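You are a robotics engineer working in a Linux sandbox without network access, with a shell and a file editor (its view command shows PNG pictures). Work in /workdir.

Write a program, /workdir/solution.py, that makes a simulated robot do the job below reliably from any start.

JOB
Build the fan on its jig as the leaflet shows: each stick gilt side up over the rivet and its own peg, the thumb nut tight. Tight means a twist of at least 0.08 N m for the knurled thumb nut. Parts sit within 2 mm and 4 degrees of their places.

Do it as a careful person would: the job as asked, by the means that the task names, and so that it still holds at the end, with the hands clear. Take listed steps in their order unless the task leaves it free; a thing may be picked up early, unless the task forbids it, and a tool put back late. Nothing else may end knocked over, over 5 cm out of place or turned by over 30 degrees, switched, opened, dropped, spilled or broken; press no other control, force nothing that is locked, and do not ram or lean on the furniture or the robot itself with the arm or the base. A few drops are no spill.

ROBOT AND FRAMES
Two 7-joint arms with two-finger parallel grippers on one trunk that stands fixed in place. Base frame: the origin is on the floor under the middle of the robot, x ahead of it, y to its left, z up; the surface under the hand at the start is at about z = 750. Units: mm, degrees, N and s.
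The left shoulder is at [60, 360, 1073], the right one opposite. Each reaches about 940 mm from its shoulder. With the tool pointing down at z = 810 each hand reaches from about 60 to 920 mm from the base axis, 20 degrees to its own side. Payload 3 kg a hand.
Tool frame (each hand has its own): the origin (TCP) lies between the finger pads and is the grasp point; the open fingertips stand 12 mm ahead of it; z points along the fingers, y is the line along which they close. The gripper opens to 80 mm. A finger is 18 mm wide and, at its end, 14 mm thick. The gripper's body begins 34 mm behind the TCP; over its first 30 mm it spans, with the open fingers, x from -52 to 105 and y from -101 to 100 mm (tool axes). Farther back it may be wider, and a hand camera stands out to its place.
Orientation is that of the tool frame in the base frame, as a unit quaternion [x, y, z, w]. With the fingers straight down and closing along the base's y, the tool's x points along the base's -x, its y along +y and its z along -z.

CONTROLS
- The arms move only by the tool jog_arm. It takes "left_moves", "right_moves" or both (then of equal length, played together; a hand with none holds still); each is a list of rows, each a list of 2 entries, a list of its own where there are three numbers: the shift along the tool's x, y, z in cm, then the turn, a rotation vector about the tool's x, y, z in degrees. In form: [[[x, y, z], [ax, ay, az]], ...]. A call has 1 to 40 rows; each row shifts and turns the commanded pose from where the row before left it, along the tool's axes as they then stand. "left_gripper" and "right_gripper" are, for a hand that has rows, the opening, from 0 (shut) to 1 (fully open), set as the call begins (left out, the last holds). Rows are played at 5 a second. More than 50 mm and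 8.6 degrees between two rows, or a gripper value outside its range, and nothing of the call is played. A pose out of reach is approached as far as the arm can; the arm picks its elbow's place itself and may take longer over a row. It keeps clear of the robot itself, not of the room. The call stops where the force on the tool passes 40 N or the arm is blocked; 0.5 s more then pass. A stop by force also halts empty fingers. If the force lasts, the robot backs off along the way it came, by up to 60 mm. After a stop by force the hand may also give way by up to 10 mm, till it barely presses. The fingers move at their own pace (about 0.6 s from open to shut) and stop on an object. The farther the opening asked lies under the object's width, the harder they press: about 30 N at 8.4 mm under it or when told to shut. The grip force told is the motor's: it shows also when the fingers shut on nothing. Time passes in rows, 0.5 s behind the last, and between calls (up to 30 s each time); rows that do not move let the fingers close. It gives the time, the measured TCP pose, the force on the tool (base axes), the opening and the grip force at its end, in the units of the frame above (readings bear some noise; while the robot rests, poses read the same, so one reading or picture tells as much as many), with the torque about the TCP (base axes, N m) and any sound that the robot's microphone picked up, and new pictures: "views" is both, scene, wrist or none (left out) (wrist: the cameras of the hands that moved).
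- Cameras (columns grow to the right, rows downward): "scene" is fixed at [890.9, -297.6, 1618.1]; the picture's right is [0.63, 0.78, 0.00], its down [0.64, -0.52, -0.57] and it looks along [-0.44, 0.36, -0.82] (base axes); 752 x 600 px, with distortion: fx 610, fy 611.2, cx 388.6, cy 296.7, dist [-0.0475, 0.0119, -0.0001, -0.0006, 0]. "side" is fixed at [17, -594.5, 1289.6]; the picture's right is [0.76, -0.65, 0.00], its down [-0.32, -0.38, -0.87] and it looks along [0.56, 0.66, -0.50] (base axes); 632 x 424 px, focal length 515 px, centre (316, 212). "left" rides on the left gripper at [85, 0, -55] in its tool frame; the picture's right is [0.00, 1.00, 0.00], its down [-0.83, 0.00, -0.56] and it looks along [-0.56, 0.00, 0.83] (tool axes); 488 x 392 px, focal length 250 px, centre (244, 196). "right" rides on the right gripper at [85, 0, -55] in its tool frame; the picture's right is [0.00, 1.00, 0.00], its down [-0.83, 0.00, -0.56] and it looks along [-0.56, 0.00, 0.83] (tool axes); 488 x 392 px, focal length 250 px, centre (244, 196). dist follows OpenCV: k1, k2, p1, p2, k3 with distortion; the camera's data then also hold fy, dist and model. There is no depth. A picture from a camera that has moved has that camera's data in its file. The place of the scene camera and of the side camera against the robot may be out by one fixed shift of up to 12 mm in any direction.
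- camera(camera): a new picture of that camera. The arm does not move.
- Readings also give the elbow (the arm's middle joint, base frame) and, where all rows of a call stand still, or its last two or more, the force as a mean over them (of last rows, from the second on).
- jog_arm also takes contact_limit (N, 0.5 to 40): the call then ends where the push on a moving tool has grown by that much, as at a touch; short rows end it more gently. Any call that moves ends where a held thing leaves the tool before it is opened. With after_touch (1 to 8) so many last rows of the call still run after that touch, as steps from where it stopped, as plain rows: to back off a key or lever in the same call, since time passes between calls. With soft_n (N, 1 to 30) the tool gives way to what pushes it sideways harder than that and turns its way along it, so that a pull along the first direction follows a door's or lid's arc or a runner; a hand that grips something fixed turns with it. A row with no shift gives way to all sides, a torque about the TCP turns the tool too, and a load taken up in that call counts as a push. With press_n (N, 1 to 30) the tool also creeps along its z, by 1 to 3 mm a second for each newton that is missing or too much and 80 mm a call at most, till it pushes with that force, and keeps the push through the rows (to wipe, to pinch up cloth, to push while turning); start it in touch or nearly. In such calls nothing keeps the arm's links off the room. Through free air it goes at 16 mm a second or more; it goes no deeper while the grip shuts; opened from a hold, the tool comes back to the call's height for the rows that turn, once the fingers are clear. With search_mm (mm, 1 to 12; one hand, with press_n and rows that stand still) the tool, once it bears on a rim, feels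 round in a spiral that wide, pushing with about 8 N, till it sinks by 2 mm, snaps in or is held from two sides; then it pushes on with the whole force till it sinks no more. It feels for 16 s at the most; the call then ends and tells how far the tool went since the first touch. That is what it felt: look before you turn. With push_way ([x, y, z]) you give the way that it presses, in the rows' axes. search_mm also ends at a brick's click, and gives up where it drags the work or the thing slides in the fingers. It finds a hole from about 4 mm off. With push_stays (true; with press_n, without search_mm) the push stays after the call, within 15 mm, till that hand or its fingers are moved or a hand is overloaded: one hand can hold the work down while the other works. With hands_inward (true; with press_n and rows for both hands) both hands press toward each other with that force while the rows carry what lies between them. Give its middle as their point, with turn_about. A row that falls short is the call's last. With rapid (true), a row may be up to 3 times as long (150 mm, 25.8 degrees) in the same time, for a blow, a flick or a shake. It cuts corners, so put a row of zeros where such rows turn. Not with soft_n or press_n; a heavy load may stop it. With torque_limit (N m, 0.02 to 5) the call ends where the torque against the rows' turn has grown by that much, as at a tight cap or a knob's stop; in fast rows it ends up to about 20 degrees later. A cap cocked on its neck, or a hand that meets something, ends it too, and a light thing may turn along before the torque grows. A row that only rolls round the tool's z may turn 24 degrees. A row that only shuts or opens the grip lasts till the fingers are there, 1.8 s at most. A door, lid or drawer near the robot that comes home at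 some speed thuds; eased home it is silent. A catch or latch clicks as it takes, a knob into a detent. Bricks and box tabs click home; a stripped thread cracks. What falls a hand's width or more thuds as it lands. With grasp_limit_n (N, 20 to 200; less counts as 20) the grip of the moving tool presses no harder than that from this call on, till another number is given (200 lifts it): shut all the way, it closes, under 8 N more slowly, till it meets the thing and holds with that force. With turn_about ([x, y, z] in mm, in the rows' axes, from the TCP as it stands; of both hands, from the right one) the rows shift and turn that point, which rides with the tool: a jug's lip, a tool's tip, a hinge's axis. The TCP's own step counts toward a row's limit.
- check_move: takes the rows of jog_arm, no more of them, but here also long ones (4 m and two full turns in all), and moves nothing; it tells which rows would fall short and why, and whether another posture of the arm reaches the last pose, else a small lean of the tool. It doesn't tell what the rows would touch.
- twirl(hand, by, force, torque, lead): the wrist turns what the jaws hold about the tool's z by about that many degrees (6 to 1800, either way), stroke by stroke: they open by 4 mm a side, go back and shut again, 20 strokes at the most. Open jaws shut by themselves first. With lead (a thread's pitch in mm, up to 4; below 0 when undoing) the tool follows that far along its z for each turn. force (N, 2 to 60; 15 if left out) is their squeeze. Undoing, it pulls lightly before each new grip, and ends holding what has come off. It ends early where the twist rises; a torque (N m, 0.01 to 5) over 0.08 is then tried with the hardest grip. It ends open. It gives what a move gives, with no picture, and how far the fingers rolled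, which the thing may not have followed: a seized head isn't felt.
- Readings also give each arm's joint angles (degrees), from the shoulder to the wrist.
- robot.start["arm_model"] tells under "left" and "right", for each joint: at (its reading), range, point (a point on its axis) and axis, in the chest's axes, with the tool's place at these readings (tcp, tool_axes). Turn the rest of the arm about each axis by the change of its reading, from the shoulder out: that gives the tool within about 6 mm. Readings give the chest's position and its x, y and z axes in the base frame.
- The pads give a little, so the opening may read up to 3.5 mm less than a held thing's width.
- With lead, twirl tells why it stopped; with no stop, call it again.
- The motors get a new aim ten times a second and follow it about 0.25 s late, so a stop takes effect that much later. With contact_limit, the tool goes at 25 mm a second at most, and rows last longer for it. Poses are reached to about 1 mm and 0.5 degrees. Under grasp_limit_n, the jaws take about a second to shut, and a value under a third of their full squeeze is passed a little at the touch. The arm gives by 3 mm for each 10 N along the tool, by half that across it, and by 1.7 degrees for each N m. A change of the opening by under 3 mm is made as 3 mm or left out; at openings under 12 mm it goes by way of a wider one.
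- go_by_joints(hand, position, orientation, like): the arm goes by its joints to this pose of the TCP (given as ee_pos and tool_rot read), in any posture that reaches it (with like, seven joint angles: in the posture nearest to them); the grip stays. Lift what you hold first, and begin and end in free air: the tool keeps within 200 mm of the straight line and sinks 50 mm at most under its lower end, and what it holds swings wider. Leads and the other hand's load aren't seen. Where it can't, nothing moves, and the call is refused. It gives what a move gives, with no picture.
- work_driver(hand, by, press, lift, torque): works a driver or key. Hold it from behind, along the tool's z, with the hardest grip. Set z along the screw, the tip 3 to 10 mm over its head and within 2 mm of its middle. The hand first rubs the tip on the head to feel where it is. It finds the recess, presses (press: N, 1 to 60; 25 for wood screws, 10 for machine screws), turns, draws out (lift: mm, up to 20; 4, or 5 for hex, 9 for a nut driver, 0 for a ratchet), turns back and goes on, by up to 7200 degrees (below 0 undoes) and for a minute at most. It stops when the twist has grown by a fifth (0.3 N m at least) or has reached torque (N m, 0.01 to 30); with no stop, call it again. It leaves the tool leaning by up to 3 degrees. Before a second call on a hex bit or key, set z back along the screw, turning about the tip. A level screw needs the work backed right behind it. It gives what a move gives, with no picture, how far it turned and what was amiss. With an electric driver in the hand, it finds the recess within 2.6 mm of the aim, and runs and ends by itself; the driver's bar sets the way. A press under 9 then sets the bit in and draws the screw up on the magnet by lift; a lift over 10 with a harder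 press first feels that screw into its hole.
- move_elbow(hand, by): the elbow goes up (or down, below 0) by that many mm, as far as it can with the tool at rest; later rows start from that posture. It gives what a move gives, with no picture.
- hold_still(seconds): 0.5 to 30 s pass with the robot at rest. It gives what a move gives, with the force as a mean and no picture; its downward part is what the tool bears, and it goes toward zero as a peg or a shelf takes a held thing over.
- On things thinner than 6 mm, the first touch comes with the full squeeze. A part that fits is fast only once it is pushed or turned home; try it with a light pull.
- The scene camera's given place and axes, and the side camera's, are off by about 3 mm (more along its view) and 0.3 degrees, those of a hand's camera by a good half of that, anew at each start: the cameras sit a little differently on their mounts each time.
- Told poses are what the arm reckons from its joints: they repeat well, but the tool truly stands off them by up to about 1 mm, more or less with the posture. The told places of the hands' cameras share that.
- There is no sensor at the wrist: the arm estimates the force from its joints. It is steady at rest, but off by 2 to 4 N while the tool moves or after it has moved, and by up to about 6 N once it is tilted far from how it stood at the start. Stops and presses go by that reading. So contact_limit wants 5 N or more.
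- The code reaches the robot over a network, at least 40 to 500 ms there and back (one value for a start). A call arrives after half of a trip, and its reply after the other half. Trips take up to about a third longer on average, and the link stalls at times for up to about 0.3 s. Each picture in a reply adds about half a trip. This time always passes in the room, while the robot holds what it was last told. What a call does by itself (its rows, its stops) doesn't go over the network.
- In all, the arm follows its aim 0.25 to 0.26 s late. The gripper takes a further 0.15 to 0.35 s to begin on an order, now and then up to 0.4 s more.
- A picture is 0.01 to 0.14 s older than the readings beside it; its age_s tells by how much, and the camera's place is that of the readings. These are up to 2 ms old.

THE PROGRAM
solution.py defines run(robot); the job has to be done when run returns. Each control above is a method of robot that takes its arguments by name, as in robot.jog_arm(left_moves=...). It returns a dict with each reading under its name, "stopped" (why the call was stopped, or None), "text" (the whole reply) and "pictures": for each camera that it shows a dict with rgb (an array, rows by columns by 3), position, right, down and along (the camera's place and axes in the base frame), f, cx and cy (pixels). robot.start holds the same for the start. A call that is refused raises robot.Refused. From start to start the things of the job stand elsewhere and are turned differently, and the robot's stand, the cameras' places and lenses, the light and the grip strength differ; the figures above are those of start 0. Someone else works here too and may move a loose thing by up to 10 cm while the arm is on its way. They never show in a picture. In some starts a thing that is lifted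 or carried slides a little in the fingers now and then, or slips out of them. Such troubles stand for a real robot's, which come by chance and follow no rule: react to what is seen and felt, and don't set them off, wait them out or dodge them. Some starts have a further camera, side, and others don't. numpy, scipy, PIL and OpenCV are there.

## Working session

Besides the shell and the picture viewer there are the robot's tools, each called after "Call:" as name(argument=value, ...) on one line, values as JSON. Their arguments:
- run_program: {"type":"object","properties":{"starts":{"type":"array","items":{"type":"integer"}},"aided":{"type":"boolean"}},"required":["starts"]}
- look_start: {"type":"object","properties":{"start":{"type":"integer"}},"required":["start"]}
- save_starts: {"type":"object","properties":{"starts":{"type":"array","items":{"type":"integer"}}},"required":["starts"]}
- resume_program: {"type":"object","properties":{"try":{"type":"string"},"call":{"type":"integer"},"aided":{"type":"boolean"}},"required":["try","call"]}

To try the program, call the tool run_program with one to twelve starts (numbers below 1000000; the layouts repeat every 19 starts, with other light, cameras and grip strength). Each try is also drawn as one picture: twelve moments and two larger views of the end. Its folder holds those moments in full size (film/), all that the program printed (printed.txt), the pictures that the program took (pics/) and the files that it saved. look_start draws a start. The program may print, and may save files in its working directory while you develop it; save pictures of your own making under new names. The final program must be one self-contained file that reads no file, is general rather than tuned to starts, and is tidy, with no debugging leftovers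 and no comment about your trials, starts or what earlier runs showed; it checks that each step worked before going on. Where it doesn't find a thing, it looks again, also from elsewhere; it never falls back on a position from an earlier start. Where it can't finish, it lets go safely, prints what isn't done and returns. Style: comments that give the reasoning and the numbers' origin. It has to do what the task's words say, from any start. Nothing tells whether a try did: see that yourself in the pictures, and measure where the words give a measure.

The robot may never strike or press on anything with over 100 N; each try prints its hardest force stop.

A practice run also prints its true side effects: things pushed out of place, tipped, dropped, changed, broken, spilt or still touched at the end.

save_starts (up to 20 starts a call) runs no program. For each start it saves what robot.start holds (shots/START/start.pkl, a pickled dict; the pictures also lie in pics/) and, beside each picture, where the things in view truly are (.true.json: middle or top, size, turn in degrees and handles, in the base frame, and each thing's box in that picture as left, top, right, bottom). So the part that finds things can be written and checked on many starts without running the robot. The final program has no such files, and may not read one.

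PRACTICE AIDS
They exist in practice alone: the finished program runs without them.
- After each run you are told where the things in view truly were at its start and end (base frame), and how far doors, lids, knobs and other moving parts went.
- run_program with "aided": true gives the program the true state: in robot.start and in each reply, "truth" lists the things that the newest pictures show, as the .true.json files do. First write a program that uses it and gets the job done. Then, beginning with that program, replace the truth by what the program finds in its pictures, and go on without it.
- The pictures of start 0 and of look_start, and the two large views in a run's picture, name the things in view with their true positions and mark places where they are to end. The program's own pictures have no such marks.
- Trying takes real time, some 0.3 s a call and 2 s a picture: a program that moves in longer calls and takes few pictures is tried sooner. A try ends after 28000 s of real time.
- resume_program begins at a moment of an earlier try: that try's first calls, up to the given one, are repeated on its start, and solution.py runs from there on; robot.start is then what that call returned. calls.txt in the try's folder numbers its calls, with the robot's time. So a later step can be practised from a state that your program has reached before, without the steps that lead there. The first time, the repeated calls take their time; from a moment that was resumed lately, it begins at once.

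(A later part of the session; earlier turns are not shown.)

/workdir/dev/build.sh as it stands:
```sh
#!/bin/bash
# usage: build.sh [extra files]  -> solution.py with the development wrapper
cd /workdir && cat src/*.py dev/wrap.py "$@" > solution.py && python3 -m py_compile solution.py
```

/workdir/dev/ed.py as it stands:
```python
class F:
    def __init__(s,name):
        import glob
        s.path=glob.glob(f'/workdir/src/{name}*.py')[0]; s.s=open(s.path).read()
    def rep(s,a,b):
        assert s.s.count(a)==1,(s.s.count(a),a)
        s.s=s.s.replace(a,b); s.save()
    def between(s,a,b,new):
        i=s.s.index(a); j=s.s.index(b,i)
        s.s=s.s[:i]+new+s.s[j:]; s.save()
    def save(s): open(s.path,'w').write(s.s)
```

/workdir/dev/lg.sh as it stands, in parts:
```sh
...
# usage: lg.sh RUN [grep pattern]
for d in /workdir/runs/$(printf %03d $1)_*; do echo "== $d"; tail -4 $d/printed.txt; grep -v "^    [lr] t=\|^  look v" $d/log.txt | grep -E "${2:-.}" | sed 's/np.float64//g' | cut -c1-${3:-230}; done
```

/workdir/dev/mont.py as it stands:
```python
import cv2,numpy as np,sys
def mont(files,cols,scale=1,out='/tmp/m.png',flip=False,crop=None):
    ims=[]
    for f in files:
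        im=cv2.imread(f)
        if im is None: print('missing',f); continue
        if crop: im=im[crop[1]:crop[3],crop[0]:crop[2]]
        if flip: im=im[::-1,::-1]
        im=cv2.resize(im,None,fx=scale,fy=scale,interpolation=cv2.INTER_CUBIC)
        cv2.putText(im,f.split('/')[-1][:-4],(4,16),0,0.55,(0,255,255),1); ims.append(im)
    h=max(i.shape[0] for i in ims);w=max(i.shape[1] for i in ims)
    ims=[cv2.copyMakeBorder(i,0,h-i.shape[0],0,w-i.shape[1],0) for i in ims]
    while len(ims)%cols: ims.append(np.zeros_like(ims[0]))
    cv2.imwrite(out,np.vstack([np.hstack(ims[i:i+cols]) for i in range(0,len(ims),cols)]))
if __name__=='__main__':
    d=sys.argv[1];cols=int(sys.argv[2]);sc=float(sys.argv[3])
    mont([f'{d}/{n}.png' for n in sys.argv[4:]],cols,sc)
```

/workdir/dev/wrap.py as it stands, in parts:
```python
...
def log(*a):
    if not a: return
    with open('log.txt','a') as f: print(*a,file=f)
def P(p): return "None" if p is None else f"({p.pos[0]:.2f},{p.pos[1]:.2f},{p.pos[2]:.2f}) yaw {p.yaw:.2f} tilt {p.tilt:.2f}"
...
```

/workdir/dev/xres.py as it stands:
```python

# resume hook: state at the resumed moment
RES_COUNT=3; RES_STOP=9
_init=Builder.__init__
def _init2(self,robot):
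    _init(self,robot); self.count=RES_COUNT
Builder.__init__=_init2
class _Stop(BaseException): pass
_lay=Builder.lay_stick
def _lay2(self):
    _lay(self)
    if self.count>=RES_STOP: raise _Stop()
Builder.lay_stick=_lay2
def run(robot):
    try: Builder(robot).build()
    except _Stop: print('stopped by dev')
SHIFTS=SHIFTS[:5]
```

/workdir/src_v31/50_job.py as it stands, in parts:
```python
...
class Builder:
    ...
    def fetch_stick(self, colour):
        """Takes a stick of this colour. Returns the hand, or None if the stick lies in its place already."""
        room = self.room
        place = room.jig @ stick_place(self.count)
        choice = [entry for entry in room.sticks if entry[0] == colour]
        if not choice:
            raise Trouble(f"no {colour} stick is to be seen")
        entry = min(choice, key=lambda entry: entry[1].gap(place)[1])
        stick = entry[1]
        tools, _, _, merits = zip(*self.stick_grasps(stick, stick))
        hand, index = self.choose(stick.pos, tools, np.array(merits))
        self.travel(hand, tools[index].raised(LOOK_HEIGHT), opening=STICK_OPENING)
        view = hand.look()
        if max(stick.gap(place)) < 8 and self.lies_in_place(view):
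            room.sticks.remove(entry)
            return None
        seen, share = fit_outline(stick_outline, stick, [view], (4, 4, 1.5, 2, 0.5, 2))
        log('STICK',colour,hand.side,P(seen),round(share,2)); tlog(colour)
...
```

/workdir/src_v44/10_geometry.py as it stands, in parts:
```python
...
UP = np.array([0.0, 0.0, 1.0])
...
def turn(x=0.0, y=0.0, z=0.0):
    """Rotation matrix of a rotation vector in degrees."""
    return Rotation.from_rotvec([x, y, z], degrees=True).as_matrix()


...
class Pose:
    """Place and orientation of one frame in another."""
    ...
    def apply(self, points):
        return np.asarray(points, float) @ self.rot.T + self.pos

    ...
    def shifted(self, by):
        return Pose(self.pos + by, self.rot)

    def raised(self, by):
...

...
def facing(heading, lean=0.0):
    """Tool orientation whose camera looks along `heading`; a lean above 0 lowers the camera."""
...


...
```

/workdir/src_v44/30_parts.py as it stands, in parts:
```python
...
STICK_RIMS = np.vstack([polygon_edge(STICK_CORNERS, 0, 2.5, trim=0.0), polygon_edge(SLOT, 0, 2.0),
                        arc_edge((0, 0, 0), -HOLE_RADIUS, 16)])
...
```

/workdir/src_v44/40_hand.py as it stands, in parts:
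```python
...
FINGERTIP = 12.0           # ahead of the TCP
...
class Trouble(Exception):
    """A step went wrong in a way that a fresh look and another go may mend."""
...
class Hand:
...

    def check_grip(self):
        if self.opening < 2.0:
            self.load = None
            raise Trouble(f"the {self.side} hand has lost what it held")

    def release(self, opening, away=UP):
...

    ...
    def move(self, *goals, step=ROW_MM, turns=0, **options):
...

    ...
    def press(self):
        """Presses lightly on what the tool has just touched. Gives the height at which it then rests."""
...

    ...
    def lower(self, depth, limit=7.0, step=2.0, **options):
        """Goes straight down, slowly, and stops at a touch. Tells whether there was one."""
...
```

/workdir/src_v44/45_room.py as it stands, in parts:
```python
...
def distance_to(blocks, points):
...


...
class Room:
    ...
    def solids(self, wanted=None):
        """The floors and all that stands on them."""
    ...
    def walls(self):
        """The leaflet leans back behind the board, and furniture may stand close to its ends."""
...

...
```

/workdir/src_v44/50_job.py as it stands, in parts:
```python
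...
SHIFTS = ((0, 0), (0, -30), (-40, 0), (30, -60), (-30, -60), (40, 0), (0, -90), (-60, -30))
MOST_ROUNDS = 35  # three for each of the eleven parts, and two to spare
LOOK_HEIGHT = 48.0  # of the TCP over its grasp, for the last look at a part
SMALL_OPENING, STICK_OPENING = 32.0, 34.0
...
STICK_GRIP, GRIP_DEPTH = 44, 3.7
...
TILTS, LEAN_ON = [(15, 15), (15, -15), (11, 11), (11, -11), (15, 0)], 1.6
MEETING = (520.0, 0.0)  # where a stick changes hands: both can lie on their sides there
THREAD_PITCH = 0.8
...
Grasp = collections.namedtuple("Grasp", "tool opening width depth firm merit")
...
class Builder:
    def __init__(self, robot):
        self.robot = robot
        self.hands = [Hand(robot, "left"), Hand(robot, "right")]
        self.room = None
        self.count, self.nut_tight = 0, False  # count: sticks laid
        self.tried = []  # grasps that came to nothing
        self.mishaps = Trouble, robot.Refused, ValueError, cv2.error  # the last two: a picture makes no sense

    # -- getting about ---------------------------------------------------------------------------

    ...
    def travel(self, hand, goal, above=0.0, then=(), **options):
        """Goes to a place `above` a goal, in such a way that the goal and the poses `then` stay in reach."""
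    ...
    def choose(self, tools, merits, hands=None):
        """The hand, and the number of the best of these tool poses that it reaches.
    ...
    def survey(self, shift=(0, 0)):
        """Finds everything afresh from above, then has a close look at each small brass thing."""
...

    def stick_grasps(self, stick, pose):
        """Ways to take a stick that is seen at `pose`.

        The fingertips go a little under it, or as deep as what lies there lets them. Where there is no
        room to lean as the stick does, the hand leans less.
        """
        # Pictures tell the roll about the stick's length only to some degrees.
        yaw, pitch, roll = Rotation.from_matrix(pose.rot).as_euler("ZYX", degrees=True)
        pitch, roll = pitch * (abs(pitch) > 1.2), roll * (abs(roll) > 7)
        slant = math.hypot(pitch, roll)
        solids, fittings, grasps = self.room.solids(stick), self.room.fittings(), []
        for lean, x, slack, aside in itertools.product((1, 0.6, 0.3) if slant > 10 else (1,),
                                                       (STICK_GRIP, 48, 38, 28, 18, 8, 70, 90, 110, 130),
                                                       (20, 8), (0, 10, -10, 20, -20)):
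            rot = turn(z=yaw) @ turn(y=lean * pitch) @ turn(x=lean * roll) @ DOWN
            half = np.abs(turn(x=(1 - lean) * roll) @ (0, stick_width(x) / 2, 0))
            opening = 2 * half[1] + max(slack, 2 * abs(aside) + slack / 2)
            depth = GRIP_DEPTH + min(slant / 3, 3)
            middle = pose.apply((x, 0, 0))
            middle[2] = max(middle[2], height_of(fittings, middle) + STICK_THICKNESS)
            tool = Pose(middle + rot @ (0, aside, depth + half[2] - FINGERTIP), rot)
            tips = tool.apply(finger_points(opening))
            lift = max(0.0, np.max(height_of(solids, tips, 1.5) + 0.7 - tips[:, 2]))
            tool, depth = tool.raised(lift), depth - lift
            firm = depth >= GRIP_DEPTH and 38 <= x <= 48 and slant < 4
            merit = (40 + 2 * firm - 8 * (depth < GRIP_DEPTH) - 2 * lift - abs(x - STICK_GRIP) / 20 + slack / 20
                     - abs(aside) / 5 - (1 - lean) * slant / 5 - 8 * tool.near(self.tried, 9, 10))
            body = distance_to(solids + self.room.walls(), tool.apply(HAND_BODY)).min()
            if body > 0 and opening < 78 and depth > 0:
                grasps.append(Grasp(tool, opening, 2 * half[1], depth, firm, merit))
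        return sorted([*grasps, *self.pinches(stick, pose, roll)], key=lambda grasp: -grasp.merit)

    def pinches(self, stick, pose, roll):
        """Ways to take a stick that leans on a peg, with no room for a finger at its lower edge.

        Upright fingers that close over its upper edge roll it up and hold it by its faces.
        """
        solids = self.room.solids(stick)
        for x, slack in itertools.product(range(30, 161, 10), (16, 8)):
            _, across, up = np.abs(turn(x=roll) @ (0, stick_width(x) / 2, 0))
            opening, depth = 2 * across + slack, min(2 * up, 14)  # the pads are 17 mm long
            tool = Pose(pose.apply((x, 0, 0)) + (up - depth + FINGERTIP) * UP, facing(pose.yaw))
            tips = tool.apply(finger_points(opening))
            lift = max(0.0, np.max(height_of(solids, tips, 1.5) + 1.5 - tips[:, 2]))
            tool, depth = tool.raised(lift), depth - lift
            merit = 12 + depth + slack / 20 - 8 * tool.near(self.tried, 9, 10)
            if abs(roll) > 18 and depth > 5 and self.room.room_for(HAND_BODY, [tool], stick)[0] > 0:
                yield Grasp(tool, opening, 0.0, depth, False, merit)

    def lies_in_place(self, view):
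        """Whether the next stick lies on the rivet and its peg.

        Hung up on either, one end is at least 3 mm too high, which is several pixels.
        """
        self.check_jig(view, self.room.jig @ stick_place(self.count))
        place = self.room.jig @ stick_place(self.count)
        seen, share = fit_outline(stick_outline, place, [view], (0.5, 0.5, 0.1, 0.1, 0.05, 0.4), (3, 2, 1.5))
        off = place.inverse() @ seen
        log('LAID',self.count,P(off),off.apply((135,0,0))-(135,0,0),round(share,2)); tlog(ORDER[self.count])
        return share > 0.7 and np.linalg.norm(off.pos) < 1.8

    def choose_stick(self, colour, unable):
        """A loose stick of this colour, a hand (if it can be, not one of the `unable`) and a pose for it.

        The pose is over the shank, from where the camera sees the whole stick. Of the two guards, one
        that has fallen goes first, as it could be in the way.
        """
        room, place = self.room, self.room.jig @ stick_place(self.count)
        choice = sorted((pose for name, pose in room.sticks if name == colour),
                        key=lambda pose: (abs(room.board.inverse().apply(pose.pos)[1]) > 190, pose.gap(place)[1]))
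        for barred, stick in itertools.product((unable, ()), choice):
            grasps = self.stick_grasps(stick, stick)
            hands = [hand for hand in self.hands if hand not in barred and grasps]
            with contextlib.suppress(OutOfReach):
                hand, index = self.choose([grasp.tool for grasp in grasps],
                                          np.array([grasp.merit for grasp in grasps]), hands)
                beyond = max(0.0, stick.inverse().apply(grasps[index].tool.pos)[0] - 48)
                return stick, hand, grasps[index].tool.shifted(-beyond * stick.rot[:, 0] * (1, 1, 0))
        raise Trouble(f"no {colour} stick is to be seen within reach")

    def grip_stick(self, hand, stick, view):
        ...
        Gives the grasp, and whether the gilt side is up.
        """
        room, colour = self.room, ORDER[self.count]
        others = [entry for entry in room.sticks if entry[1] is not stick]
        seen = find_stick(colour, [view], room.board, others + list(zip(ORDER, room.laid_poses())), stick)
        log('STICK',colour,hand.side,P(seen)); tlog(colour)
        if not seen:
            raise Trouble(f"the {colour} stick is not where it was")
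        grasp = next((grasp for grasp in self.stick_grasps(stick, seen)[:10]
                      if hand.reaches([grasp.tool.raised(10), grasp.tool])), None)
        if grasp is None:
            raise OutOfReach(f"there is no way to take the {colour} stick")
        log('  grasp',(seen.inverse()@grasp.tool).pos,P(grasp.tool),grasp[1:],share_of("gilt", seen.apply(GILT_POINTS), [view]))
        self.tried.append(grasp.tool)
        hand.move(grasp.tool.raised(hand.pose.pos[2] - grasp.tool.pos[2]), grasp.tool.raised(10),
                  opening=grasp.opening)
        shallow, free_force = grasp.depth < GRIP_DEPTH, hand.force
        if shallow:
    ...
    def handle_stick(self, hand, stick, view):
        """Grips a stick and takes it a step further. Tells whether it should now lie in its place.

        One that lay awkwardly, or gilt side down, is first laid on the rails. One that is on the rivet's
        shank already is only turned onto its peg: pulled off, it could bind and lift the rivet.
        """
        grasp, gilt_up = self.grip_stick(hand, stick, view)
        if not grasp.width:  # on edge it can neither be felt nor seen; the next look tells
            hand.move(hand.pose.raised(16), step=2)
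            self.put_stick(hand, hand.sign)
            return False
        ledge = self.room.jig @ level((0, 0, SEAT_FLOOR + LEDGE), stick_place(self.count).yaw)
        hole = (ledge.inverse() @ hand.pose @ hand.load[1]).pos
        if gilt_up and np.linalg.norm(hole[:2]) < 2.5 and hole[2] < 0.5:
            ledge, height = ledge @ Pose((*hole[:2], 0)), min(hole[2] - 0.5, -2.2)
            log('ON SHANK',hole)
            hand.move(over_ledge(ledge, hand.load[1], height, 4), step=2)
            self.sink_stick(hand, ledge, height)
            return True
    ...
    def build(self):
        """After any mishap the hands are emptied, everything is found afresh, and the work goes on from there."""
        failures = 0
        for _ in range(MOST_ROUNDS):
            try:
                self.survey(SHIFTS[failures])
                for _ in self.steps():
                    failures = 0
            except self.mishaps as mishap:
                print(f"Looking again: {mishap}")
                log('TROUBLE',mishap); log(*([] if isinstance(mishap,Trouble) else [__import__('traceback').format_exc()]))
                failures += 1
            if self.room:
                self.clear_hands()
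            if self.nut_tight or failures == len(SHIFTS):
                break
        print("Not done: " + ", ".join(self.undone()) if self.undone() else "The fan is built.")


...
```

View /workdir/runs/044_start76/film.png

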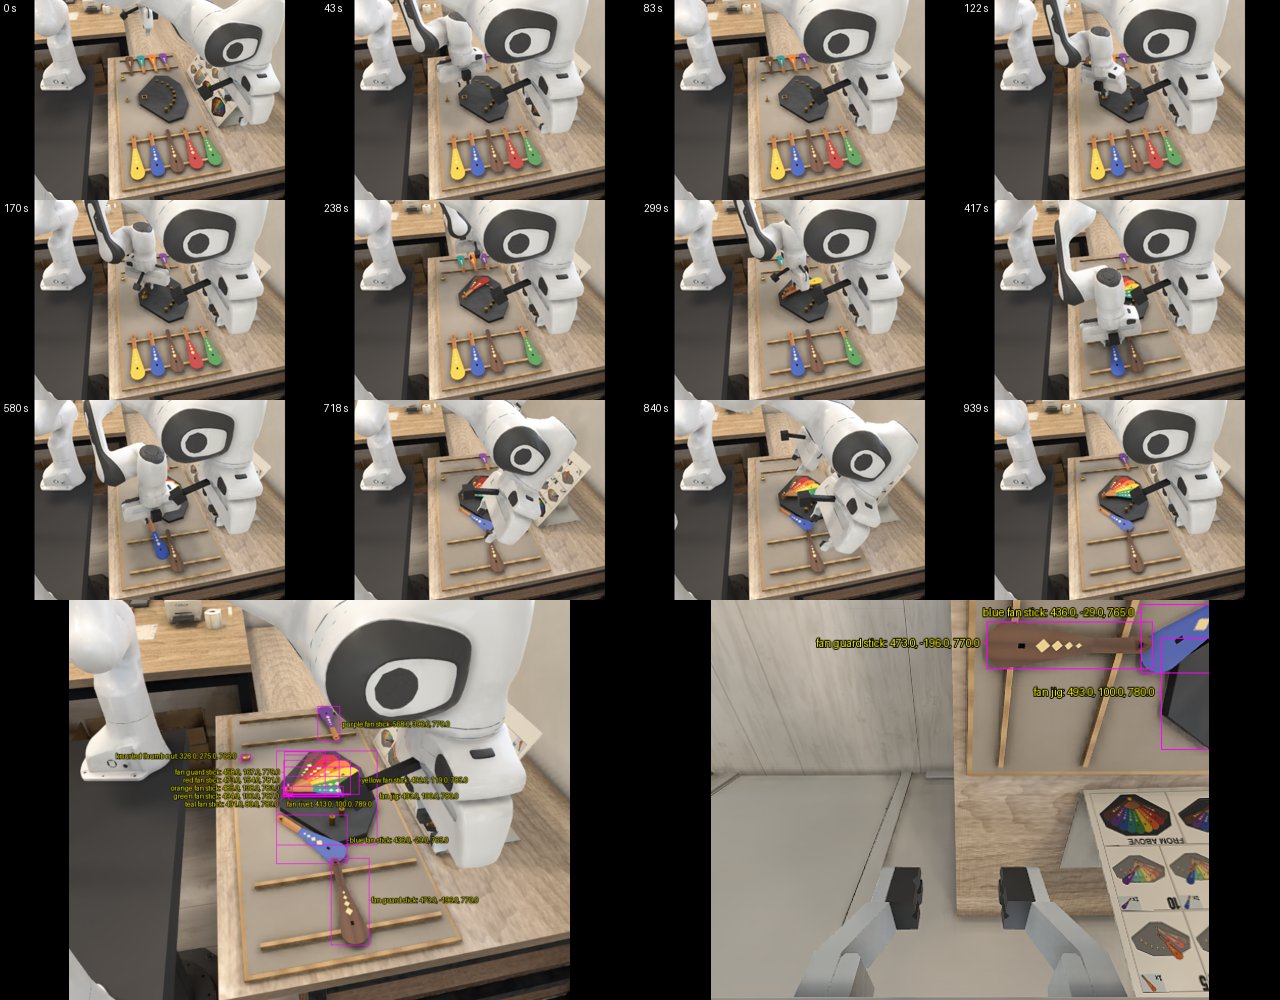

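```bash
cd /workdir; sed -n 465,471p /tmp/l | cut -c1-170; python3 -c "import mujoco" 2>&1 | tail -1; cat > /tmp/e.py <<'EOF'
exec(open('/workdir/dev/ed.py').read())
f=F('50')
f.rep('''itertools.product((1, 0.6, 0.3) if slant > 10 else (1,),
                                                       (STICK_GRIP, 48, 38, 28, 18, 8, 70, 90, 110, 130),
''','''itertools.product((1, 0.6, 0.3, 0) if slant > 4 else (1,),
                                                       (STICK_GRIP, 48, 38, 28, 18, 8, 70, 90, 110, 130, 152),
''')
f.rep('''            if body > 0 and opening < 78 and depth > 0:
                grasps.append(Grasp(tool, opening, 2 * half[1], depth, firm, merit))
''','''            if body > 0 and opening < 78 and depth > -1:  # heights are seen to a millimetre; a touch will tell
                grasps.append(Grasp(tool, opening, 2 * half[1], max(depth, 1.0), firm, merit))
''')
f.rep("            merit = 12 + depth + slack / 20","            merit = 8 + depth + slack / 20")
f.rep('''        if not grasp.width:  # on edge it can neither be felt nor seen; the next look tells
            hand.move(hand.pose.raised(16), step=2)
''','''        if not grasp.width:
            hand.move(hand.pose.raised(16), step=2)
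            hand.check_grip(0.5)
''')
f.rep("self.survey(SHIFTS[failures])","self.survey(SHIFTS[failures % len(SHIFTS)])")
f.rep("failures == len(SHIFTS):","failures == MOST_FAILURES:")
f.rep("MOST_ROUNDS = 35  # three for each of the eleven parts, and two to spare\n","MOST_FAILURES, MOST_ROUNDS = 14, 44  # at one step, and in all: four for each of the eleven parts\n")
f=F('40')
f.rep('''    def check_grip(self):
        if self.opening < 2.0:''','''    def check_grip(self, least=2.0):
        if self.opening < least:''')
EOF
python3 /tmp/e.py; sed -i 's/^RES_COUNT=.*/RES_COUNT=6; RES_STOP=7/; s/^SHIFTS=SHIFTS.*/MOST_FAILURES=5/' dev/xres.py; dev/build.sh dev/xres.py; sed -n 424,428p /tmp/l | cut -c1-120; sed -n 481,486p /tmp/l | cut -c1-120; awk '($2>597 && $2<610) || ($2>690 && $2<712)' runs/044_start76/calls.txt | tr '\n' ';'
```

```text
  grasp [160.79   8.97  12.88] (497.40,-81.51,788.54) yaw 133.62 tilt 180.00 ((53.478620665574596), 0.0, (9.332277249665935), False, (22.132277249665936)) 0.7692307692307
    r t=667.5 [496.8 -81.9 798. ] h -46.7 sw [0. 0.] w 53.6 gf 0.2 f [ 0.9 -0.3 -0.8] q [ 22  25   9 133 -10  23  86] 
    r t=670.0 [496.2 -81.4 788.4] h -46.7 sw [0. 0.] w 53.6 gf 0.0 f [ 0.2  0.3 -0.5] q [ 21  26  10 132 -12  22  88] 
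  down -0.14330293420948692
    r t=672.7 [496.2 -81.4 788.4] h -46.7 sw [0. 0.] w 0.0 gf 25.9 f [ 0.2  0.1 -0.6] q [ 21  26  10 132 -12  22  88] 
    r t=675.5 [496.4 -81.3 804.7] h -46.7 sw [0. 0.] w 0.0 gf 26.3 f [ 1.  -0.1 -1.1] q [ 20  24  11 133 -11  24  87] 
PUTBACK blue (602.70,-116.31,771.01) yaw -90.00 tilt 0.04 82.7275077977855 [90.  0.  0.]
TROUBLE the left hand was stopped in row 10 (left hand): the held thing left the tool; the commanded pose is now the mea
    l t=599.2 [426.2  47.7 838. ] h -26.4 sw [-0.21  4.9 ] w 0.0 gf 26.0 f [-0.7 -1.5  2.2] q [ 30  16  10 138  -2  32  
    l t=601.7 [426.2  47.7 838. ] h -26.4 sw [-0.21  4.9 ] w 12.0 gf 0.0 f [-0.6 -1.7  2.3] q [ 30  16  10 138  -2  32  
    l t=606.3 [ 539.4  519.5 1049.6] h 0.0 sw [0. 0.] w 12.0 gf 0.0 f [-1.3 -1.4  3.6] q [  0  -6 -18 129  -2  57 -17] 
    r t=607.3 [ 539.2 -321.5 1049.1] h -0.1 sw [-0.11 -0.  ] w 32.2 gf 0.1 f [-0.4 -1.6 -1.2] q [-12 -10  16 133   3  57
TROUBLE the blue stick is not where it was
    l t=701.7 [ 593.5 -161.2  830.5] h -90.0 sw [ 0.16 -0.16] w 34.5 gf 0.2 f [ 0.8 -0.9  2.3] q [ 32  54  17  74 -16  5
    l t=707.2 [ 539.7  518.6 1049.3] h -0.1 sw [0.11 0.34] w 34.5 gf 0.0 f [-0.8  1.3  2.3] q [ -6  -6 -12 128  -2  58 -
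    r t=708.2 [ 540.4 -321.2 1049.2] h 0.2 sw [ 0.11 -0.  ] w 14.0 gf 0.1 f [ 0.1 -0.6 -1.1] q [  7 -10  -2 133   0  57 
    r t=710.4 [ 629.1 -280.9  996.5] h -0.2 sw [-0.07 34.44] w 80.0 gf 0.0 f [ 1.2 -0.8 -0.5] q [  7  31  -1  83   4 100
    r t=711.6 [ 629.3 -280.8  996.6] h -0.4 sw [-0.11 34.3 ] w 80.0 gf 0.1 f [ 1.4 -0.4 -0.1] q [  7  31  -1  83   4 100
307 598.2 s jog_arm;308 599.2 s jog_arm;309 601.7 s jog_arm;310 606.3 s jog_arm;311 607.3 s jog_arm;312 609.6 s jog_arm;348 692.8 s jog_arm;349 693.1 s check_move;350 693.4 s check_move;351 699.2 s jog_arm;352 700.5 s jog_arm;353 701.7 s jog_arm;354 707.2 s jog_arm;355 708.2 s jog_arm;356 710.4 s jog_arm;357 711.6 s jog_arm;
```

Call:
resume_program(try="044_start76", call=311)

```text
start 76: the program ran to its end; ended at 933 s after 136 calls; force stops 0; side effects: none; picture: runs/045_start76/film.png
truly, at the start (base frame, mm): fan jig middle [493.0, 100.0, 780.0], turned -90.0 degrees; fan rivet middle [336.0, 104.0, 775.0], turned -54.0 degrees; fan guard stick middle [373.0, 397.0, 770.0], turned 90.0 degrees; red fan stick middle [538.0, -196.0, 770.0], turned -90.0 degrees; orange fan stick middle [503.0, 397.0, 770.0], turned 90.0 degrees; yellow fan stick middle [343.0, -196.0, 770.0], turned -90.0 degrees; green fan stick middle [603.0, -196.0, 770.0], turned -90.0 degrees; teal fan stick middle [438.0, 397.0, 770.0], turned 90.0 degrees; blue fan stick middle [408.0, -196.0, 770.0], turned -90.0 degrees; purple fan stick middle [568.0, 397.0, 770.0], turned 90.0 degrees; fan guard stick middle [473.0, -196.0, 770.0], turned -90.0 degrees; knurled thumb nut middle [326.0, 275.0, 766.0], turned 4.0 degrees; fan kit board middle [468.0, 100.0, 759.0], turned -90.0 degrees; fan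 leaflet middle [766.0, 92.0, 883.0], turned -89.0 degrees
truly, at the end (base frame, mm): fan jig middle [493.0, 100.0, 780.0], turned -90.0 degrees; fan rivet middle [413.0, 100.0, 789.0], turned -90.0 degrees; fan guard stick middle [458.0, 167.0, 779.0], turned 56.0 degrees; red fan stick middle [473.0, 154.0, 781.0], turned 42.0 degrees; orange fan stick middle [485.0, 138.0, 783.0], turned 28.0 degrees; yellow fan stick middle [492.0, 119.0, 785.0], turned 14.0 degrees; green fan stick middle [494.0, 100.0, 787.0], turned 0.0 degrees; teal fan stick middle [491.0, 80.0, 789.0], turned -14.0 degrees; blue fan stick middle [438.0, -27.0, 765.0], turned -55.0 degrees; purple fan stick middle [568.0, 396.0, 770.0], turned 90.0 degrees; fan guard stick middle [473.0, -196.0, 770.0], turned -90.0 degrees; knurled thumb nut middle [326.0, 275.0, 766.0], turned 4.0 degrees
Looking again: the right hand has lost what it held
Looking again: no blue stick is to be seen within reach
Looking again: no blue stick is to be seen within reach
Looking again: no blue stick is to be seen within reach
Looking again: no blue stick is to be seen within reach
Not done: the blue stick, the purple stick, the guard stick, the thumb nut
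```

```bash
cd /workdir; sed 's/np.float64//g' runs/045_start76/log.txt | cut -c1-200 | sed -n '/^STICK/,$p' | head -50
```

```text
STICK blue right (387.01,34.58,765.24) yaw -46.40 tilt 34.56
  grasp [160.73   8.57  12.49] (497.23,-81.14,788.09) yaw 133.60 tilt 180.00 ((53.65661500306096), 0.0, (9.751156543010097), False, (18.551156543010098)) 0.6923076923076923
    r t=668.2 [496.9 -81.6 797.1] h -46.3 sw [0.27 0.24] w 53.6 gf 0.1 f [ 0.5 -1.5  0. ] q [ 20  25  11 133 -11  23  86] 
    r t=670.7 [497.1 -81.9 788.2] h -46.4 sw [0.27 0.24] w 53.6 gf 0.1 f [-0.7 -0.8 -0.3] q [ 21  26  10 132 -11  22  87] 
  down 0.10710309817125108
    r t=673.5 [497.1 -81.9 788.3] h -46.4 sw [0.27 0.24] w 0.0 gf 26.5 f [-0.7 -0.7 -0.3] q [ 21  26  10 132 -11  22  87] 
    r t=676.4 [496.8 -81.2 804.4] h -46.4 sw [0.27 0.24] w 0.0 gf 26.6 f [ 1.2  0.4 -2. ] q [ 20  24  11 133 -10  24  86] 
TROUBLE the right hand has lost what it held
    r t=677.4 [496.8 -81.2 804.3] h -46.4 sw [0.27 0.24] w 0.0 gf 26.1 f [ 1.1  0.4 -2. ] q [ 20  24  11 133 -10  24  86] 
    r t=679.7 [496.8 -81.2 804.3] h -46.4 sw [0.27 0.24] w 12.0 gf 0.1 f [ 1.   0.5 -2.1] q [ 20  24  11 133 -10  24  86] 
    r t=683.5 [ 540.2 -320.7 1051.4] h 0.2 sw [-0.34 -0.23] w 12.0 gf 0.1 f [ 1.9  0.1 -1.2] q [  1 -10   4 133   0  57   4] 
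    l t=684.6 [ 539.7  519.3 1050.9] h 0.0 sw [ 0.23 -0.34] w 80.0 gf 0.0 f [-1.1 -0.9  1.6] q [  5  -7 -22 129  -3  57 -16] 
    r t=686.8 [ 659.2 -250.1  996.7] h 0.0 sw [ 0.12 34.19] w 80.0 gf 0.0 f [ 0.2 -1.4 -0.9] q [  4  39   6  71   2 104  10] 
    r t=688.1 [ 659.1 -250.2  996.5] h 0.0 sw [ 0.12 34.19] w 80.0 gf 0.1 f [ 0.  -1.4 -0.9] q [  4  39   6  71   2 104  10] 
  look v010
    r t=690.5 [ 459.  -250.   997.3] h 0.0 sw [ 0.12 34.19] w 80.0 gf 0.1 f [ 1.  -0.7 -2.4] q [  4   3   8 124   7  86  10] 
    r t=691.7 [ 459.2 -249.9  997.4] h 0.0 sw [ 0.12 34.19] w 80.0 gf 0.0 f [ 1.1 -0.8 -2.5] q [  4   3   8 124   7  86  10] 
  look v011
    l t=694.1 [659.7 389.4 996.6] h 0.0 sw [ 0.12 34.19] w 80.0 gf 0.1 f [-0.3  0.7  2.3] q [ 10  38 -18  74   7 104  -8] 
    l t=695.3 [659.6 389.6 996.8] h 0.1 sw [ 0.15 34.19] w 80.0 gf 0.2 f [-0.4  0.8  2.2] q [ 10  38 -18  74   7 104  -8] 
  look v012
    l t=698.3 [658.5  70.4 997.9] h 0.0 sw [-0.23 34.19] w 80.0 gf 0.0 f [-1.  -0.6  1. ] q [ 24  54  -6  45  17 113  21] 
    l t=699.5 [658.5  70.7 998.1] h 0.0 sw [-0.23 34.19] w 80.0 gf 0.0 f [-1.  -0.7  0.9] q [ 24  54  -6  45  17 113  21] 
  look v013
    l t=702.0 [459.2  70.4 997.8] h 0.0 sw [-0.23 34.19] w 80.0 gf 0.1 f [-1.8  1.4  0.8] q [ 36  13  -7 111  18  87  23] 
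    l t=703.3 [459.4  70.3 997.7] h 0.0 sw [-0.23 34.19] w 80.0 gf 0.0 f [-1.9  1.4  0.7] q [ 36  13  -7 111  18  87  23] 
  look v014
    l t=706.3 [460.5 390.6 997.7] h -0.4 sw [ 0.01 34.55] w 80.0 gf 0.1 f [-0.6 -1.2  1.4] q [ 18   2 -21 126  -2  87  -3] 
    l t=707.6 [460.5 390.3 997.7] h -0.4 sw [ 0.12 34.55] w 80.0 gf 0.0 f [-0.7 -1.2  1.5] q [ 18   2 -21 126  -2  87  -3] 
  look v015
  stick blue (390.26,39.52,760.10) yaw -54.72 tilt 13.67 -> (390.11,38.44,763.94) yaw -55.27 tilt 23.03 0.87 0.96 4
  stick purple (566.88,312.55,769.37) yaw 89.44 tilt 0.73 -> (568.38,314.00,772.14) yaw 90.20 tilt 1.27 1.0 0.96 2
  stick guard (472.94,-115.86,771.78) yaw -89.89 tilt 0.89 -> (473.42,-115.98,772.79) yaw -90.40 tilt 0.59 0.81 0.93 4
SURVEY (467.85,98.91,758.68) yaw 0.02 tilt 0.01 (413.25,98.31,760.74) yaw 0.04 tilt 0.07 [('blue', 764, 23), ('purple', 772, 1), ('guard', 773, 1)] [array([697.77, 243.08, 765.5 ]), array([701.49, 186
    l t=716.0 [ 540.3  519.1 1049.9] h 0.1 sw [-0.11 -0.23] w 80.0 gf 0.1 f [ 0.7 -2.3  3. ] q [ 14  -7 -32 129  -4  57 -15] 
    r t=723.4 [325.3 274.7 821.2] h 105.0 sw [ 0.32 -0.04] w 32.1 gf 0.1 f [ 1.  -0.2 -1.1] q [ 42  48  30  92 -30  48 -21] 
    r t=724.7 [325.3 274.7 821.1] h 105.0 sw [ 0.32 -0.04] w 32.1 gf 0.0 f [ 1.1 -0.2 -1. ] q [ 42  48  30  92 -30  48 -21] 
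  look v016
    r t=729.6 [325.4 275.  820.6] h 179.8 sw [0.11 0.  ] w 32.1 gf 0.1 f [ 0.1 -1.4 -0.9] q [ 33  53  42  91 -43  53 -89] 
    r t=730.8 [325.5 275.  820.6] h 179.8 sw [0.11 0.  ] w 32.1 gf 0.1 f [ 0.1 -1.3 -1. ] q [ 33  53  42  91 -43  53 -89] 
  look v017
  recognise 14 [((2.83), 'nut', 0, 37, 767), ((2.47), 'nut', 90, 102, 769), ((2.41), 'nut', 90, -25, 769), ((2.39), 'nut', 92, 165, 770), ((2.37), 'nut', 91, -36, 769)]
FOUND nut (326.19,275.02,758.88) yaw 3.33 tilt 0.13
TROUBLE no blue stick is to be seen within reach
    r t=733.6 [325.5 275.  820.6] h 179.8 sw [0.11 0.  ] w 32.1 gf 0.1 f [ 0.1 -1.3 -0.9] q [ 33  53  42  91 -43  53 -89] 
    r t=740.9 [ 539.5 -321.2 1049.6] h 0.1 sw [0. 0.] w 32.1 gf 0.1 f [-0.4 -0.4 -0.6] q [-11 -10  15 133   3  57   2] 
    l t=741.9 [ 539.7  519.2 1049.8] h 0.2 sw [-0.12 -0.23] w 80.0 gf 0.0 f [ 0.1 -0.8  0. ] q [ 14  -7 -32 129  -4  57 -15] 
    r t=744.3 [ 619.8 -220.3  996. ] h 0.1 sw [ 0.15 34.19] w 80.0 gf 0.1 f [ 0.  -1.1 -1.6] q [-6 33 22 84 -2 99 17] 
    r t=745.5 [ 619.8 -220.2  995.9] h 0.1 sw [ 0.15 34.19] w 80.0 gf 0.1 f [ 0.1 -1.3 -1.4] q [-6 33 22 84 -2 99 17] 
  look v018
```

```bash
cd /workdir; python3 dev/mont.py runs/045_start76 2 1.5 v005 v009 v014 v011
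```

```text
(no output)
```

View /tmp/m.png

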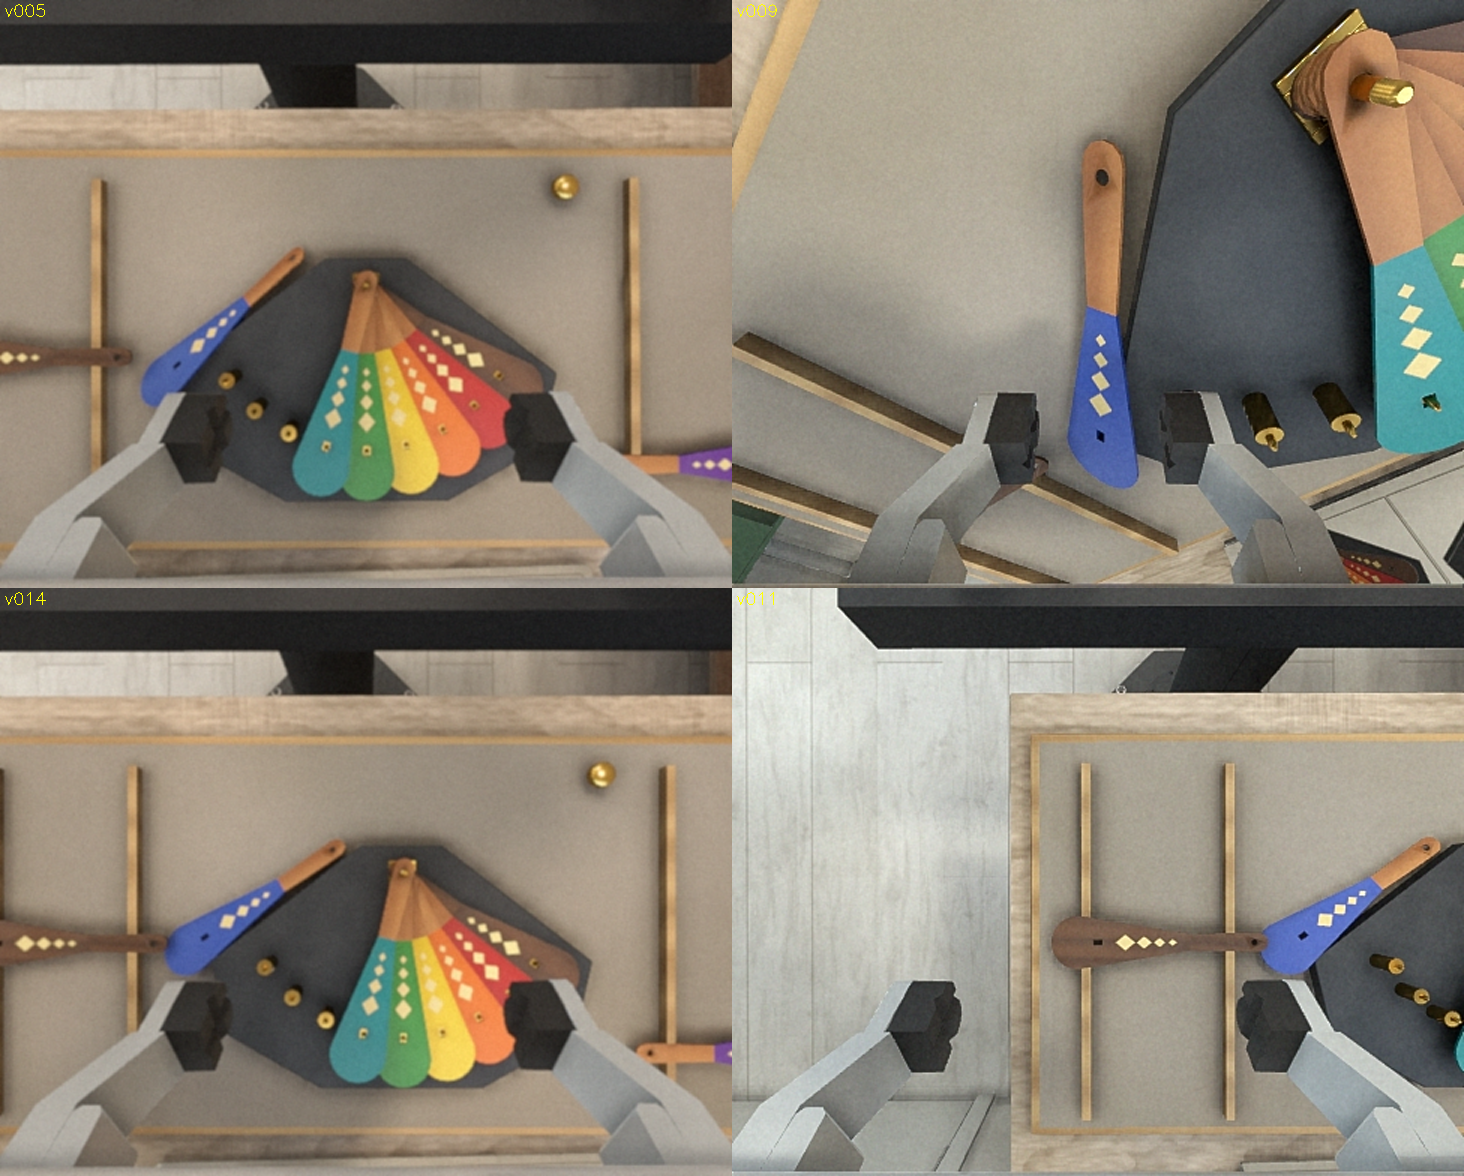

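```bash
cd /workdir; cat > /tmp/e.py <<'EOF'
exec(open('/workdir/dev/ed.py').read())
f=F('50')
f.rep('''    def stick_grasps(self, stick, pose):
        """Ways to take a stick that is seen at `pose`.
''','''    def stick_grasps(self, stick):
        """Ways to take a loose stick, best first.
''')
f.rep("Rotation.from_matrix(pose.rot).as_euler(\"ZYX\", degrees=True)\n        pitch, roll = pitch *","Rotation.from_matrix(stick.rot).as_euler(\"ZYX\", degrees=True)\n        pitch, roll = pitch *")
f.rep("            middle = pose.apply((x, 0, 0))\n","            middle = stick.apply((x, 0, 0))\n")
f.rep("self.pinches(stick, pose, roll)","self.pinches(stick, roll)")
f.rep("def pinches(self, stick, pose, roll)","def pinches(self, stick, roll)")
f.rep("tool = Pose(pose.apply((x, 0, 0)) + (up - depth + FINGERTIP) * UP, facing(pose.yaw))","tool = Pose(stick.apply((x, 0, 0)) + (up - depth + FINGERTIP) * UP, facing(stick.yaw))")
f.rep('''    def lies_in_place(self, view):''','''    def drag_stick(self, stick):
        """Draws a stick that leaves no room for a finger beside it into the open, by pressing on its face."""
        room = self.room
        rim = stick.apply(STICK_RIMS[::5, :3])
        rim[:, 2] = rim[:, 2].min() + 3  # clear of the floor, and under whatever hems it in
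        others = room.solids(stick)[2:] + room.walls()
        ways = [DRAG * turn(z=heading)[:, 0] for heading in range(0, 360, 15)]
        way = max(ways, key=lambda way: sum(np.minimum(distance_to(others, rim + share * way), 20).sum()
                                            for share in (0.3, 0.6, 1)))
        spots = list(itertools.product((STICK_GRIP, 20, 70, 100, 130), (0, 6, -6, 12, -12)))
        tools = [Pose(stick.apply((x, 0, 0)) + facing(stick.yaw) @ (0, aside, -FINGERTIP), facing(stick.yaw))
                 for x, aside in spots]
        clearance = np.min([room.clearance([tool.shifted(share * way) for tool in tools], 0, stick)
                            for share in (0, 0.5, 1)], axis=0)
        merits = [(10 - abs(aside) / 3 - abs(x - STICK_GRIP) / 40 + min(free, 4)) * (free > 1.5)
                  for (x, aside), free in zip(spots, clearance)]
        hand, index = self.choose(tools, np.array(merits))
        log('DRAG',hand.side,P(stick),way,spots[index],clearance[index])
        self.travel(hand, tools[index], above=25, opening=0)
        if hand.lower(32):
            hand.press()
            hand.move(hand.pose.shifted(way), step=3, press_n=8)
        hand.release(STICK_OPENING)

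    def lies_in_place(self, view):''')
f.rep('''        for barred, stick in itertools.product((unable, ()), choice):
            grasps = self.stick_grasps(stick, stick)
''','''        if not choice:
            raise Trouble(f"no {colour} stick is to be seen")
        for barred, stick in itertools.product((unable, ()), choice) if len(self.tried) < 3 else ():
            grasps = self.stick_grasps(stick)
''')
f.rep('''        raise Trouble(f"no {colour} stick is to be seen within reach")
''','''        self.tried = []
        self.drag_stick(choice[0])
        raise Trouble(f"the {colour} stick could not be taken where it lay")
''')
f.rep('''        grasp = next((grasp for grasp in self.stick_grasps(stick, seen)[:10]
''','''        room.sticks = [*others, (colour, seen)]
        grasp = next((grasp for grasp in self.stick_grasps(seen)[:10]
''')
f.rep("MEETING = ","DRAG = 35.0  # makes room for a finger, with as much again to spare\nMEETING = ")
EOF
python3 /tmp/e.py; dev/build.sh dev/xres.py; grep -n "room.sticks" src/50_job.py
```

```text
182:        room.sticks = find_sticks(views, board, room.laid_poses())
192:        log('SURVEY',P(board),P(jig),[(c,round(q.pos[2]),round(q.tilt)) for c,q in room.sticks],spots,[h.mount for h in self.hands])
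547:        choice = sorted((pose for name, pose in room.sticks if name == colour),
569:        others = [entry for entry in room.sticks if entry[1] is not stick]
574:        room.sticks = [*others, (colour, seen)]
599:        room.sticks, hand.load = others, (colour, held)
644:        self.room.sticks.append((colour, places[index]))
763:                    room.sticks = [entry for entry in room.sticks if entry[1] is not stick]
```

Call:
resume_program(try="044_start76", call=311)

```text
start 76: the program ran to its end; ended at 899 s after 135 calls; force stops 1, the hardest at 40 N; side effects: none; picture: runs/046_start76/film.png
truly, at the start (base frame, mm): fan jig middle [493.0, 100.0, 780.0], turned -90.0 degrees; fan rivet middle [336.0, 104.0, 775.0], turned -54.0 degrees; fan guard stick middle [373.0, 397.0, 770.0], turned 90.0 degrees; red fan stick middle [538.0, -196.0, 770.0], turned -90.0 degrees; orange fan stick middle [503.0, 397.0, 770.0], turned 90.0 degrees; yellow fan stick middle [343.0, -196.0, 770.0], turned -90.0 degrees; green fan stick middle [603.0, -196.0, 770.0], turned -90.0 degrees; teal fan stick middle [438.0, 397.0, 770.0], turned 90.0 degrees; blue fan stick middle [408.0, -196.0, 770.0], turned -90.0 degrees; purple fan stick middle [568.0, 397.0, 770.0], turned 90.0 degrees; fan guard stick middle [473.0, -196.0, 770.0], turned -90.0 degrees; knurled thumb nut middle [326.0, 275.0, 766.0], turned 4.0 degrees; fan kit board middle [468.0, 100.0, 759.0], turned -90.0 degrees; fan leaflet middle [766.0, 92.0, 883.0], turned -89.0 degrees
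truly, at the end (base frame, mm): fan jig middle [493.0, 100.0, 780.0], turned -90.0 degrees; fan rivet middle [413.0, 100.0, 789.0], turned -90.0 degrees; fan guard stick middle [458.0, 167.0, 779.0], turned 56.0 degrees; red fan stick middle [473.0, 154.0, 781.0], turned 42.0 degrees; orange fan stick middle [484.0, 138.0, 783.0], turned 28.0 degrees; yellow fan stick middle [491.0, 119.0, 785.0], turned 14.0 degrees; green fan stick middle [494.0, 100.0, 787.0], turned 0.0 degrees; teal fan stick middle [491.0, 80.0, 789.0], turned -14.0 degrees; blue fan stick middle [484.0, 62.0, 791.0], turned -28.0 degrees; purple fan stick middle [568.0, 396.0, 770.0], turned 90.0 degrees; fan guard stick middle [475.0, -197.0, 770.0], turned -91.0 degrees; knurled thumb nut middle [326.0, 275.0, 766.0], turned 4.0 degrees; fan kit board middle [468.0, 100.0, 759.0], turned -90.0 degrees; fan leaflet middle [766.0, 92.0, 883.0], turned -89.0 degrees
Looking again: the right hand has lost what it held
Looking again: the blue stick could not be taken where it lay
stopped by dev
```

```bash
cd /workdir; sed 's/np.float64//g' runs/046_start76/log.txt | cut -c1-200 > /tmp/l; grep -A7 "^DRAG" /tmp/l; grep  "TROUBLE\|^STICK\|grasp\|LAID\|PUTBACK\|HANDOVER\|stick blue\|left the tool\|Error" /tmp/l
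```

```text
DRAG left (392.13,40.33,761.56) yaw -60.23 tilt 1.23 [-35.   0.   0.] (70, 0) 11.056986006896295
    l t=743.6 [425.  -20.  797.9] h -60.4 sw [-0.21  0.14] w 0.0 gf 27.0 f [0.  0.1 2.5] q [ 45  25   1 131   0  24 -14] 
    l t=747.4 [424.7 -19.8 773.5] h -60.4 sw [-0.21  0.14] w 0.0 gf 26.4 f [ 1.  -0.6  2.1] q [ 45  29   1 130   0  21 -14] stopped in row 15 (left hand): the force on the tool changed by as much as w
    l t=749.0 [424.7 -19.9 773.4] h -60.4 sw [-0.21  0.14] w 0.0 gf 26.5 f [0.3 0.5 4.7] q [ 45  29   1 130   0  21 -14] 
    l t=752.7 [391.6 -20.  773.4] h -60.4 sw [0. 0.] w 0.0 gf 26.7 f [ 1.3 -0.9  6.8] q [ 48  27   1 135  -1  18 -11] 
    l t=756.0 [390.8 -19.7 773.6] h -60.4 sw [0. 0.] w 34.1 gf 0.0 f [-0.8 -2.3  1.7] q [ 48  27   1 135  -1  18 -11] 
    l t=757.8 [390.7 -20.6 811.6] h -60.4 sw [-0.27  0.24] w 34.1 gf 0.1 f [ 0.2 -3.6  2.2] q [ 47  21   1 136  -1  24 -11] 
TROUBLE the blue stick could not be taken where it lay
  stick blue (386.42,34.61,761.69) yaw -45.79 tilt 27.29 -> (385.81,34.49,765.40) yaw -46.55 tilt 35.45 0.88 0.97 4
  stick blue (383.70,39.85,768.09) yaw -46.52 tilt 27.44 -> (387.02,34.12,764.42) yaw -46.30 tilt 33.96 0.99 0.98 1
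STICK blue right (387.02,34.12,764.42) yaw -46.30 tilt 33.96
  grasp [160.81   8.57  12.78] (497.41,-81.40,788.27) yaw 133.70 tilt 180.00 ((53.934985535924326), 0.0, (9.313308364690783), False, (18.113308364690784)) 0.6923076923076923
TROUBLE the right hand has lost what it held
  stick blue (391.31,40.42,756.84) yaw -59.77 tilt 2.74 -> (392.13,40.33,761.56) yaw -60.23 tilt 1.23 0.76 0.86 4
TROUBLE the blue stick could not be taken where it lay
  stick blue (379.84,39.03,758.27) yaw -59.56 tilt 1.87 -> (380.01,38.05,762.18) yaw -59.41 tilt 1.10 0.83 0.88 4
  stick blue (377.71,42.93,763.84) yaw -58.89 tilt 3.12 -> (381.42,38.76,761.65) yaw -59.80 tilt 0.22 0.99 0.98 1
STICK blue left (381.42,38.76,761.65) yaw -59.80 tilt 0.22
  grasp [ 43.97 -10.02  10.02] (394.91,-4.30,771.55) yaw 120.20 tilt 180.00 ((38.80440677966102), (14.804406779661019), (1.9579936355054999), np.False_, (26.915987271010998)) 0.7692307692307693
PUTBACK blue (417.81,313.89,770.71) yaw 90.02 tilt 0.02 73.06117359402498 [-0.86  0.17  0.2 ]
  stick blue (418.54,304.76,778.34) yaw 89.93 tilt 1.75 -> (418.34,313.46,771.88) yaw 89.84 tilt 0.41 1.0 0.95 1
STICK blue left (418.34,313.46,771.88) yaw 89.84 tilt 0.41
  grasp [43.95 -0.04  8.3 ] (418.46,357.46,779.93) yaw -90.16 tilt 180.00 ((34.80440677966102), (14.804406779661019), 3.7, True, 43.0) 0.7692307692307693
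LAID 6 (-0.52,0.05,0.19) yaw 0.25 tilt 0.14 [-0.52  0.63  0.52] 0.95
```

```bash
cd /workdir; sed 's/np.float64//g' runs/046_start76/log.txt | cut -c1-300 | grep -B4 -A8 "40 N\|passed"
```

```text
    l t=829.6 [395.1  -4.1 771.4] h -59.7 sw [0.1  0.06] w 38.9 gf 0.0 f [-1.1  0.5  3.1] q [ 52  26  -4 136   5  18 -16] stopped in row 10 (left hand): the force on the tool changed by as much as was asked; the commanded pose now lies on the row's line, as far along as the tool got
    l t=831.2 [395.1  -4.2 771.4] h -59.7 sw [0.1  0.06] w 38.9 gf 0.2 f [-1.5  1.1  5.7] q [ 52  26  -3 136   5  17 -16] 
    l t=832.7 [395.1  -4.2 771.5] h -59.7 sw [0.26 0.01] w 38.9 gf 0.1 f [-1.1  0.6  3.4] q [ 52  26  -4 136   5  18 -16] 
  down -0.0525908688199479
    l t=834.0 [395.1  -4.1 771.4] h -59.7 sw [0.1  0.06] w 13.8 gf 13.3 f [-0.6 -0.7  1.9] q [ 52  26  -3 136   5  17 -16] stopped in row 1 (left hand): the force on the tool passed its limit at 40 N (the readings are from after the stop); the commanded pose is now the measured one
    l t=836.4 [395.2  -4.1 771.4] h -59.7 sw [ 0.06 -0.1 ] w 13.4 gf 34.2 f [-0.6 -0.7  1.9] q [ 52  26  -3 136   5  17 -16] 
    l t=838.2 [395.6  -3.9 781.4] h -59.7 sw [ 0.06 -0.1 ] w 13.4 gf 34.1 f [ 0.4 -1.4  1.2] q [ 52  25  -4 137   4  18 -16] 
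    l t=841.0 [394.7  -3.7 811.9] h -59.7 sw [ 0.06 -0.1 ] w 13.4 gf 34.4 f [ 1.5 -0.6  2.5] q [ 52  20  -4 138   3  22 -15] 
    l t=842.2 [394.8  -3.8 812. ] h -59.7 sw [ 0.06 -0.1 ] w 13.4 gf 34.3 f [ 1.5 -0.6  2.4] q [ 52  20  -4 138   3  22 -15] 
  look v027
  held [43.33 -0.09  9.59] [-0.86  0.17  0.2 ] 0.98 1
PUTBACK blue (417.81,313.89,770.71) yaw 90.02 tilt 0.02 73.06117359402498 [-0.86  0.17  0.2 ]
    l t=849.1 [418.7 357.1 791.2] h 89.6 sw [ 0.65 -0.32] w 13.4 gf 34.0 f [-0.4 -1.3  1.5] q [ 37  13 -28 160  32  11  67] 
```

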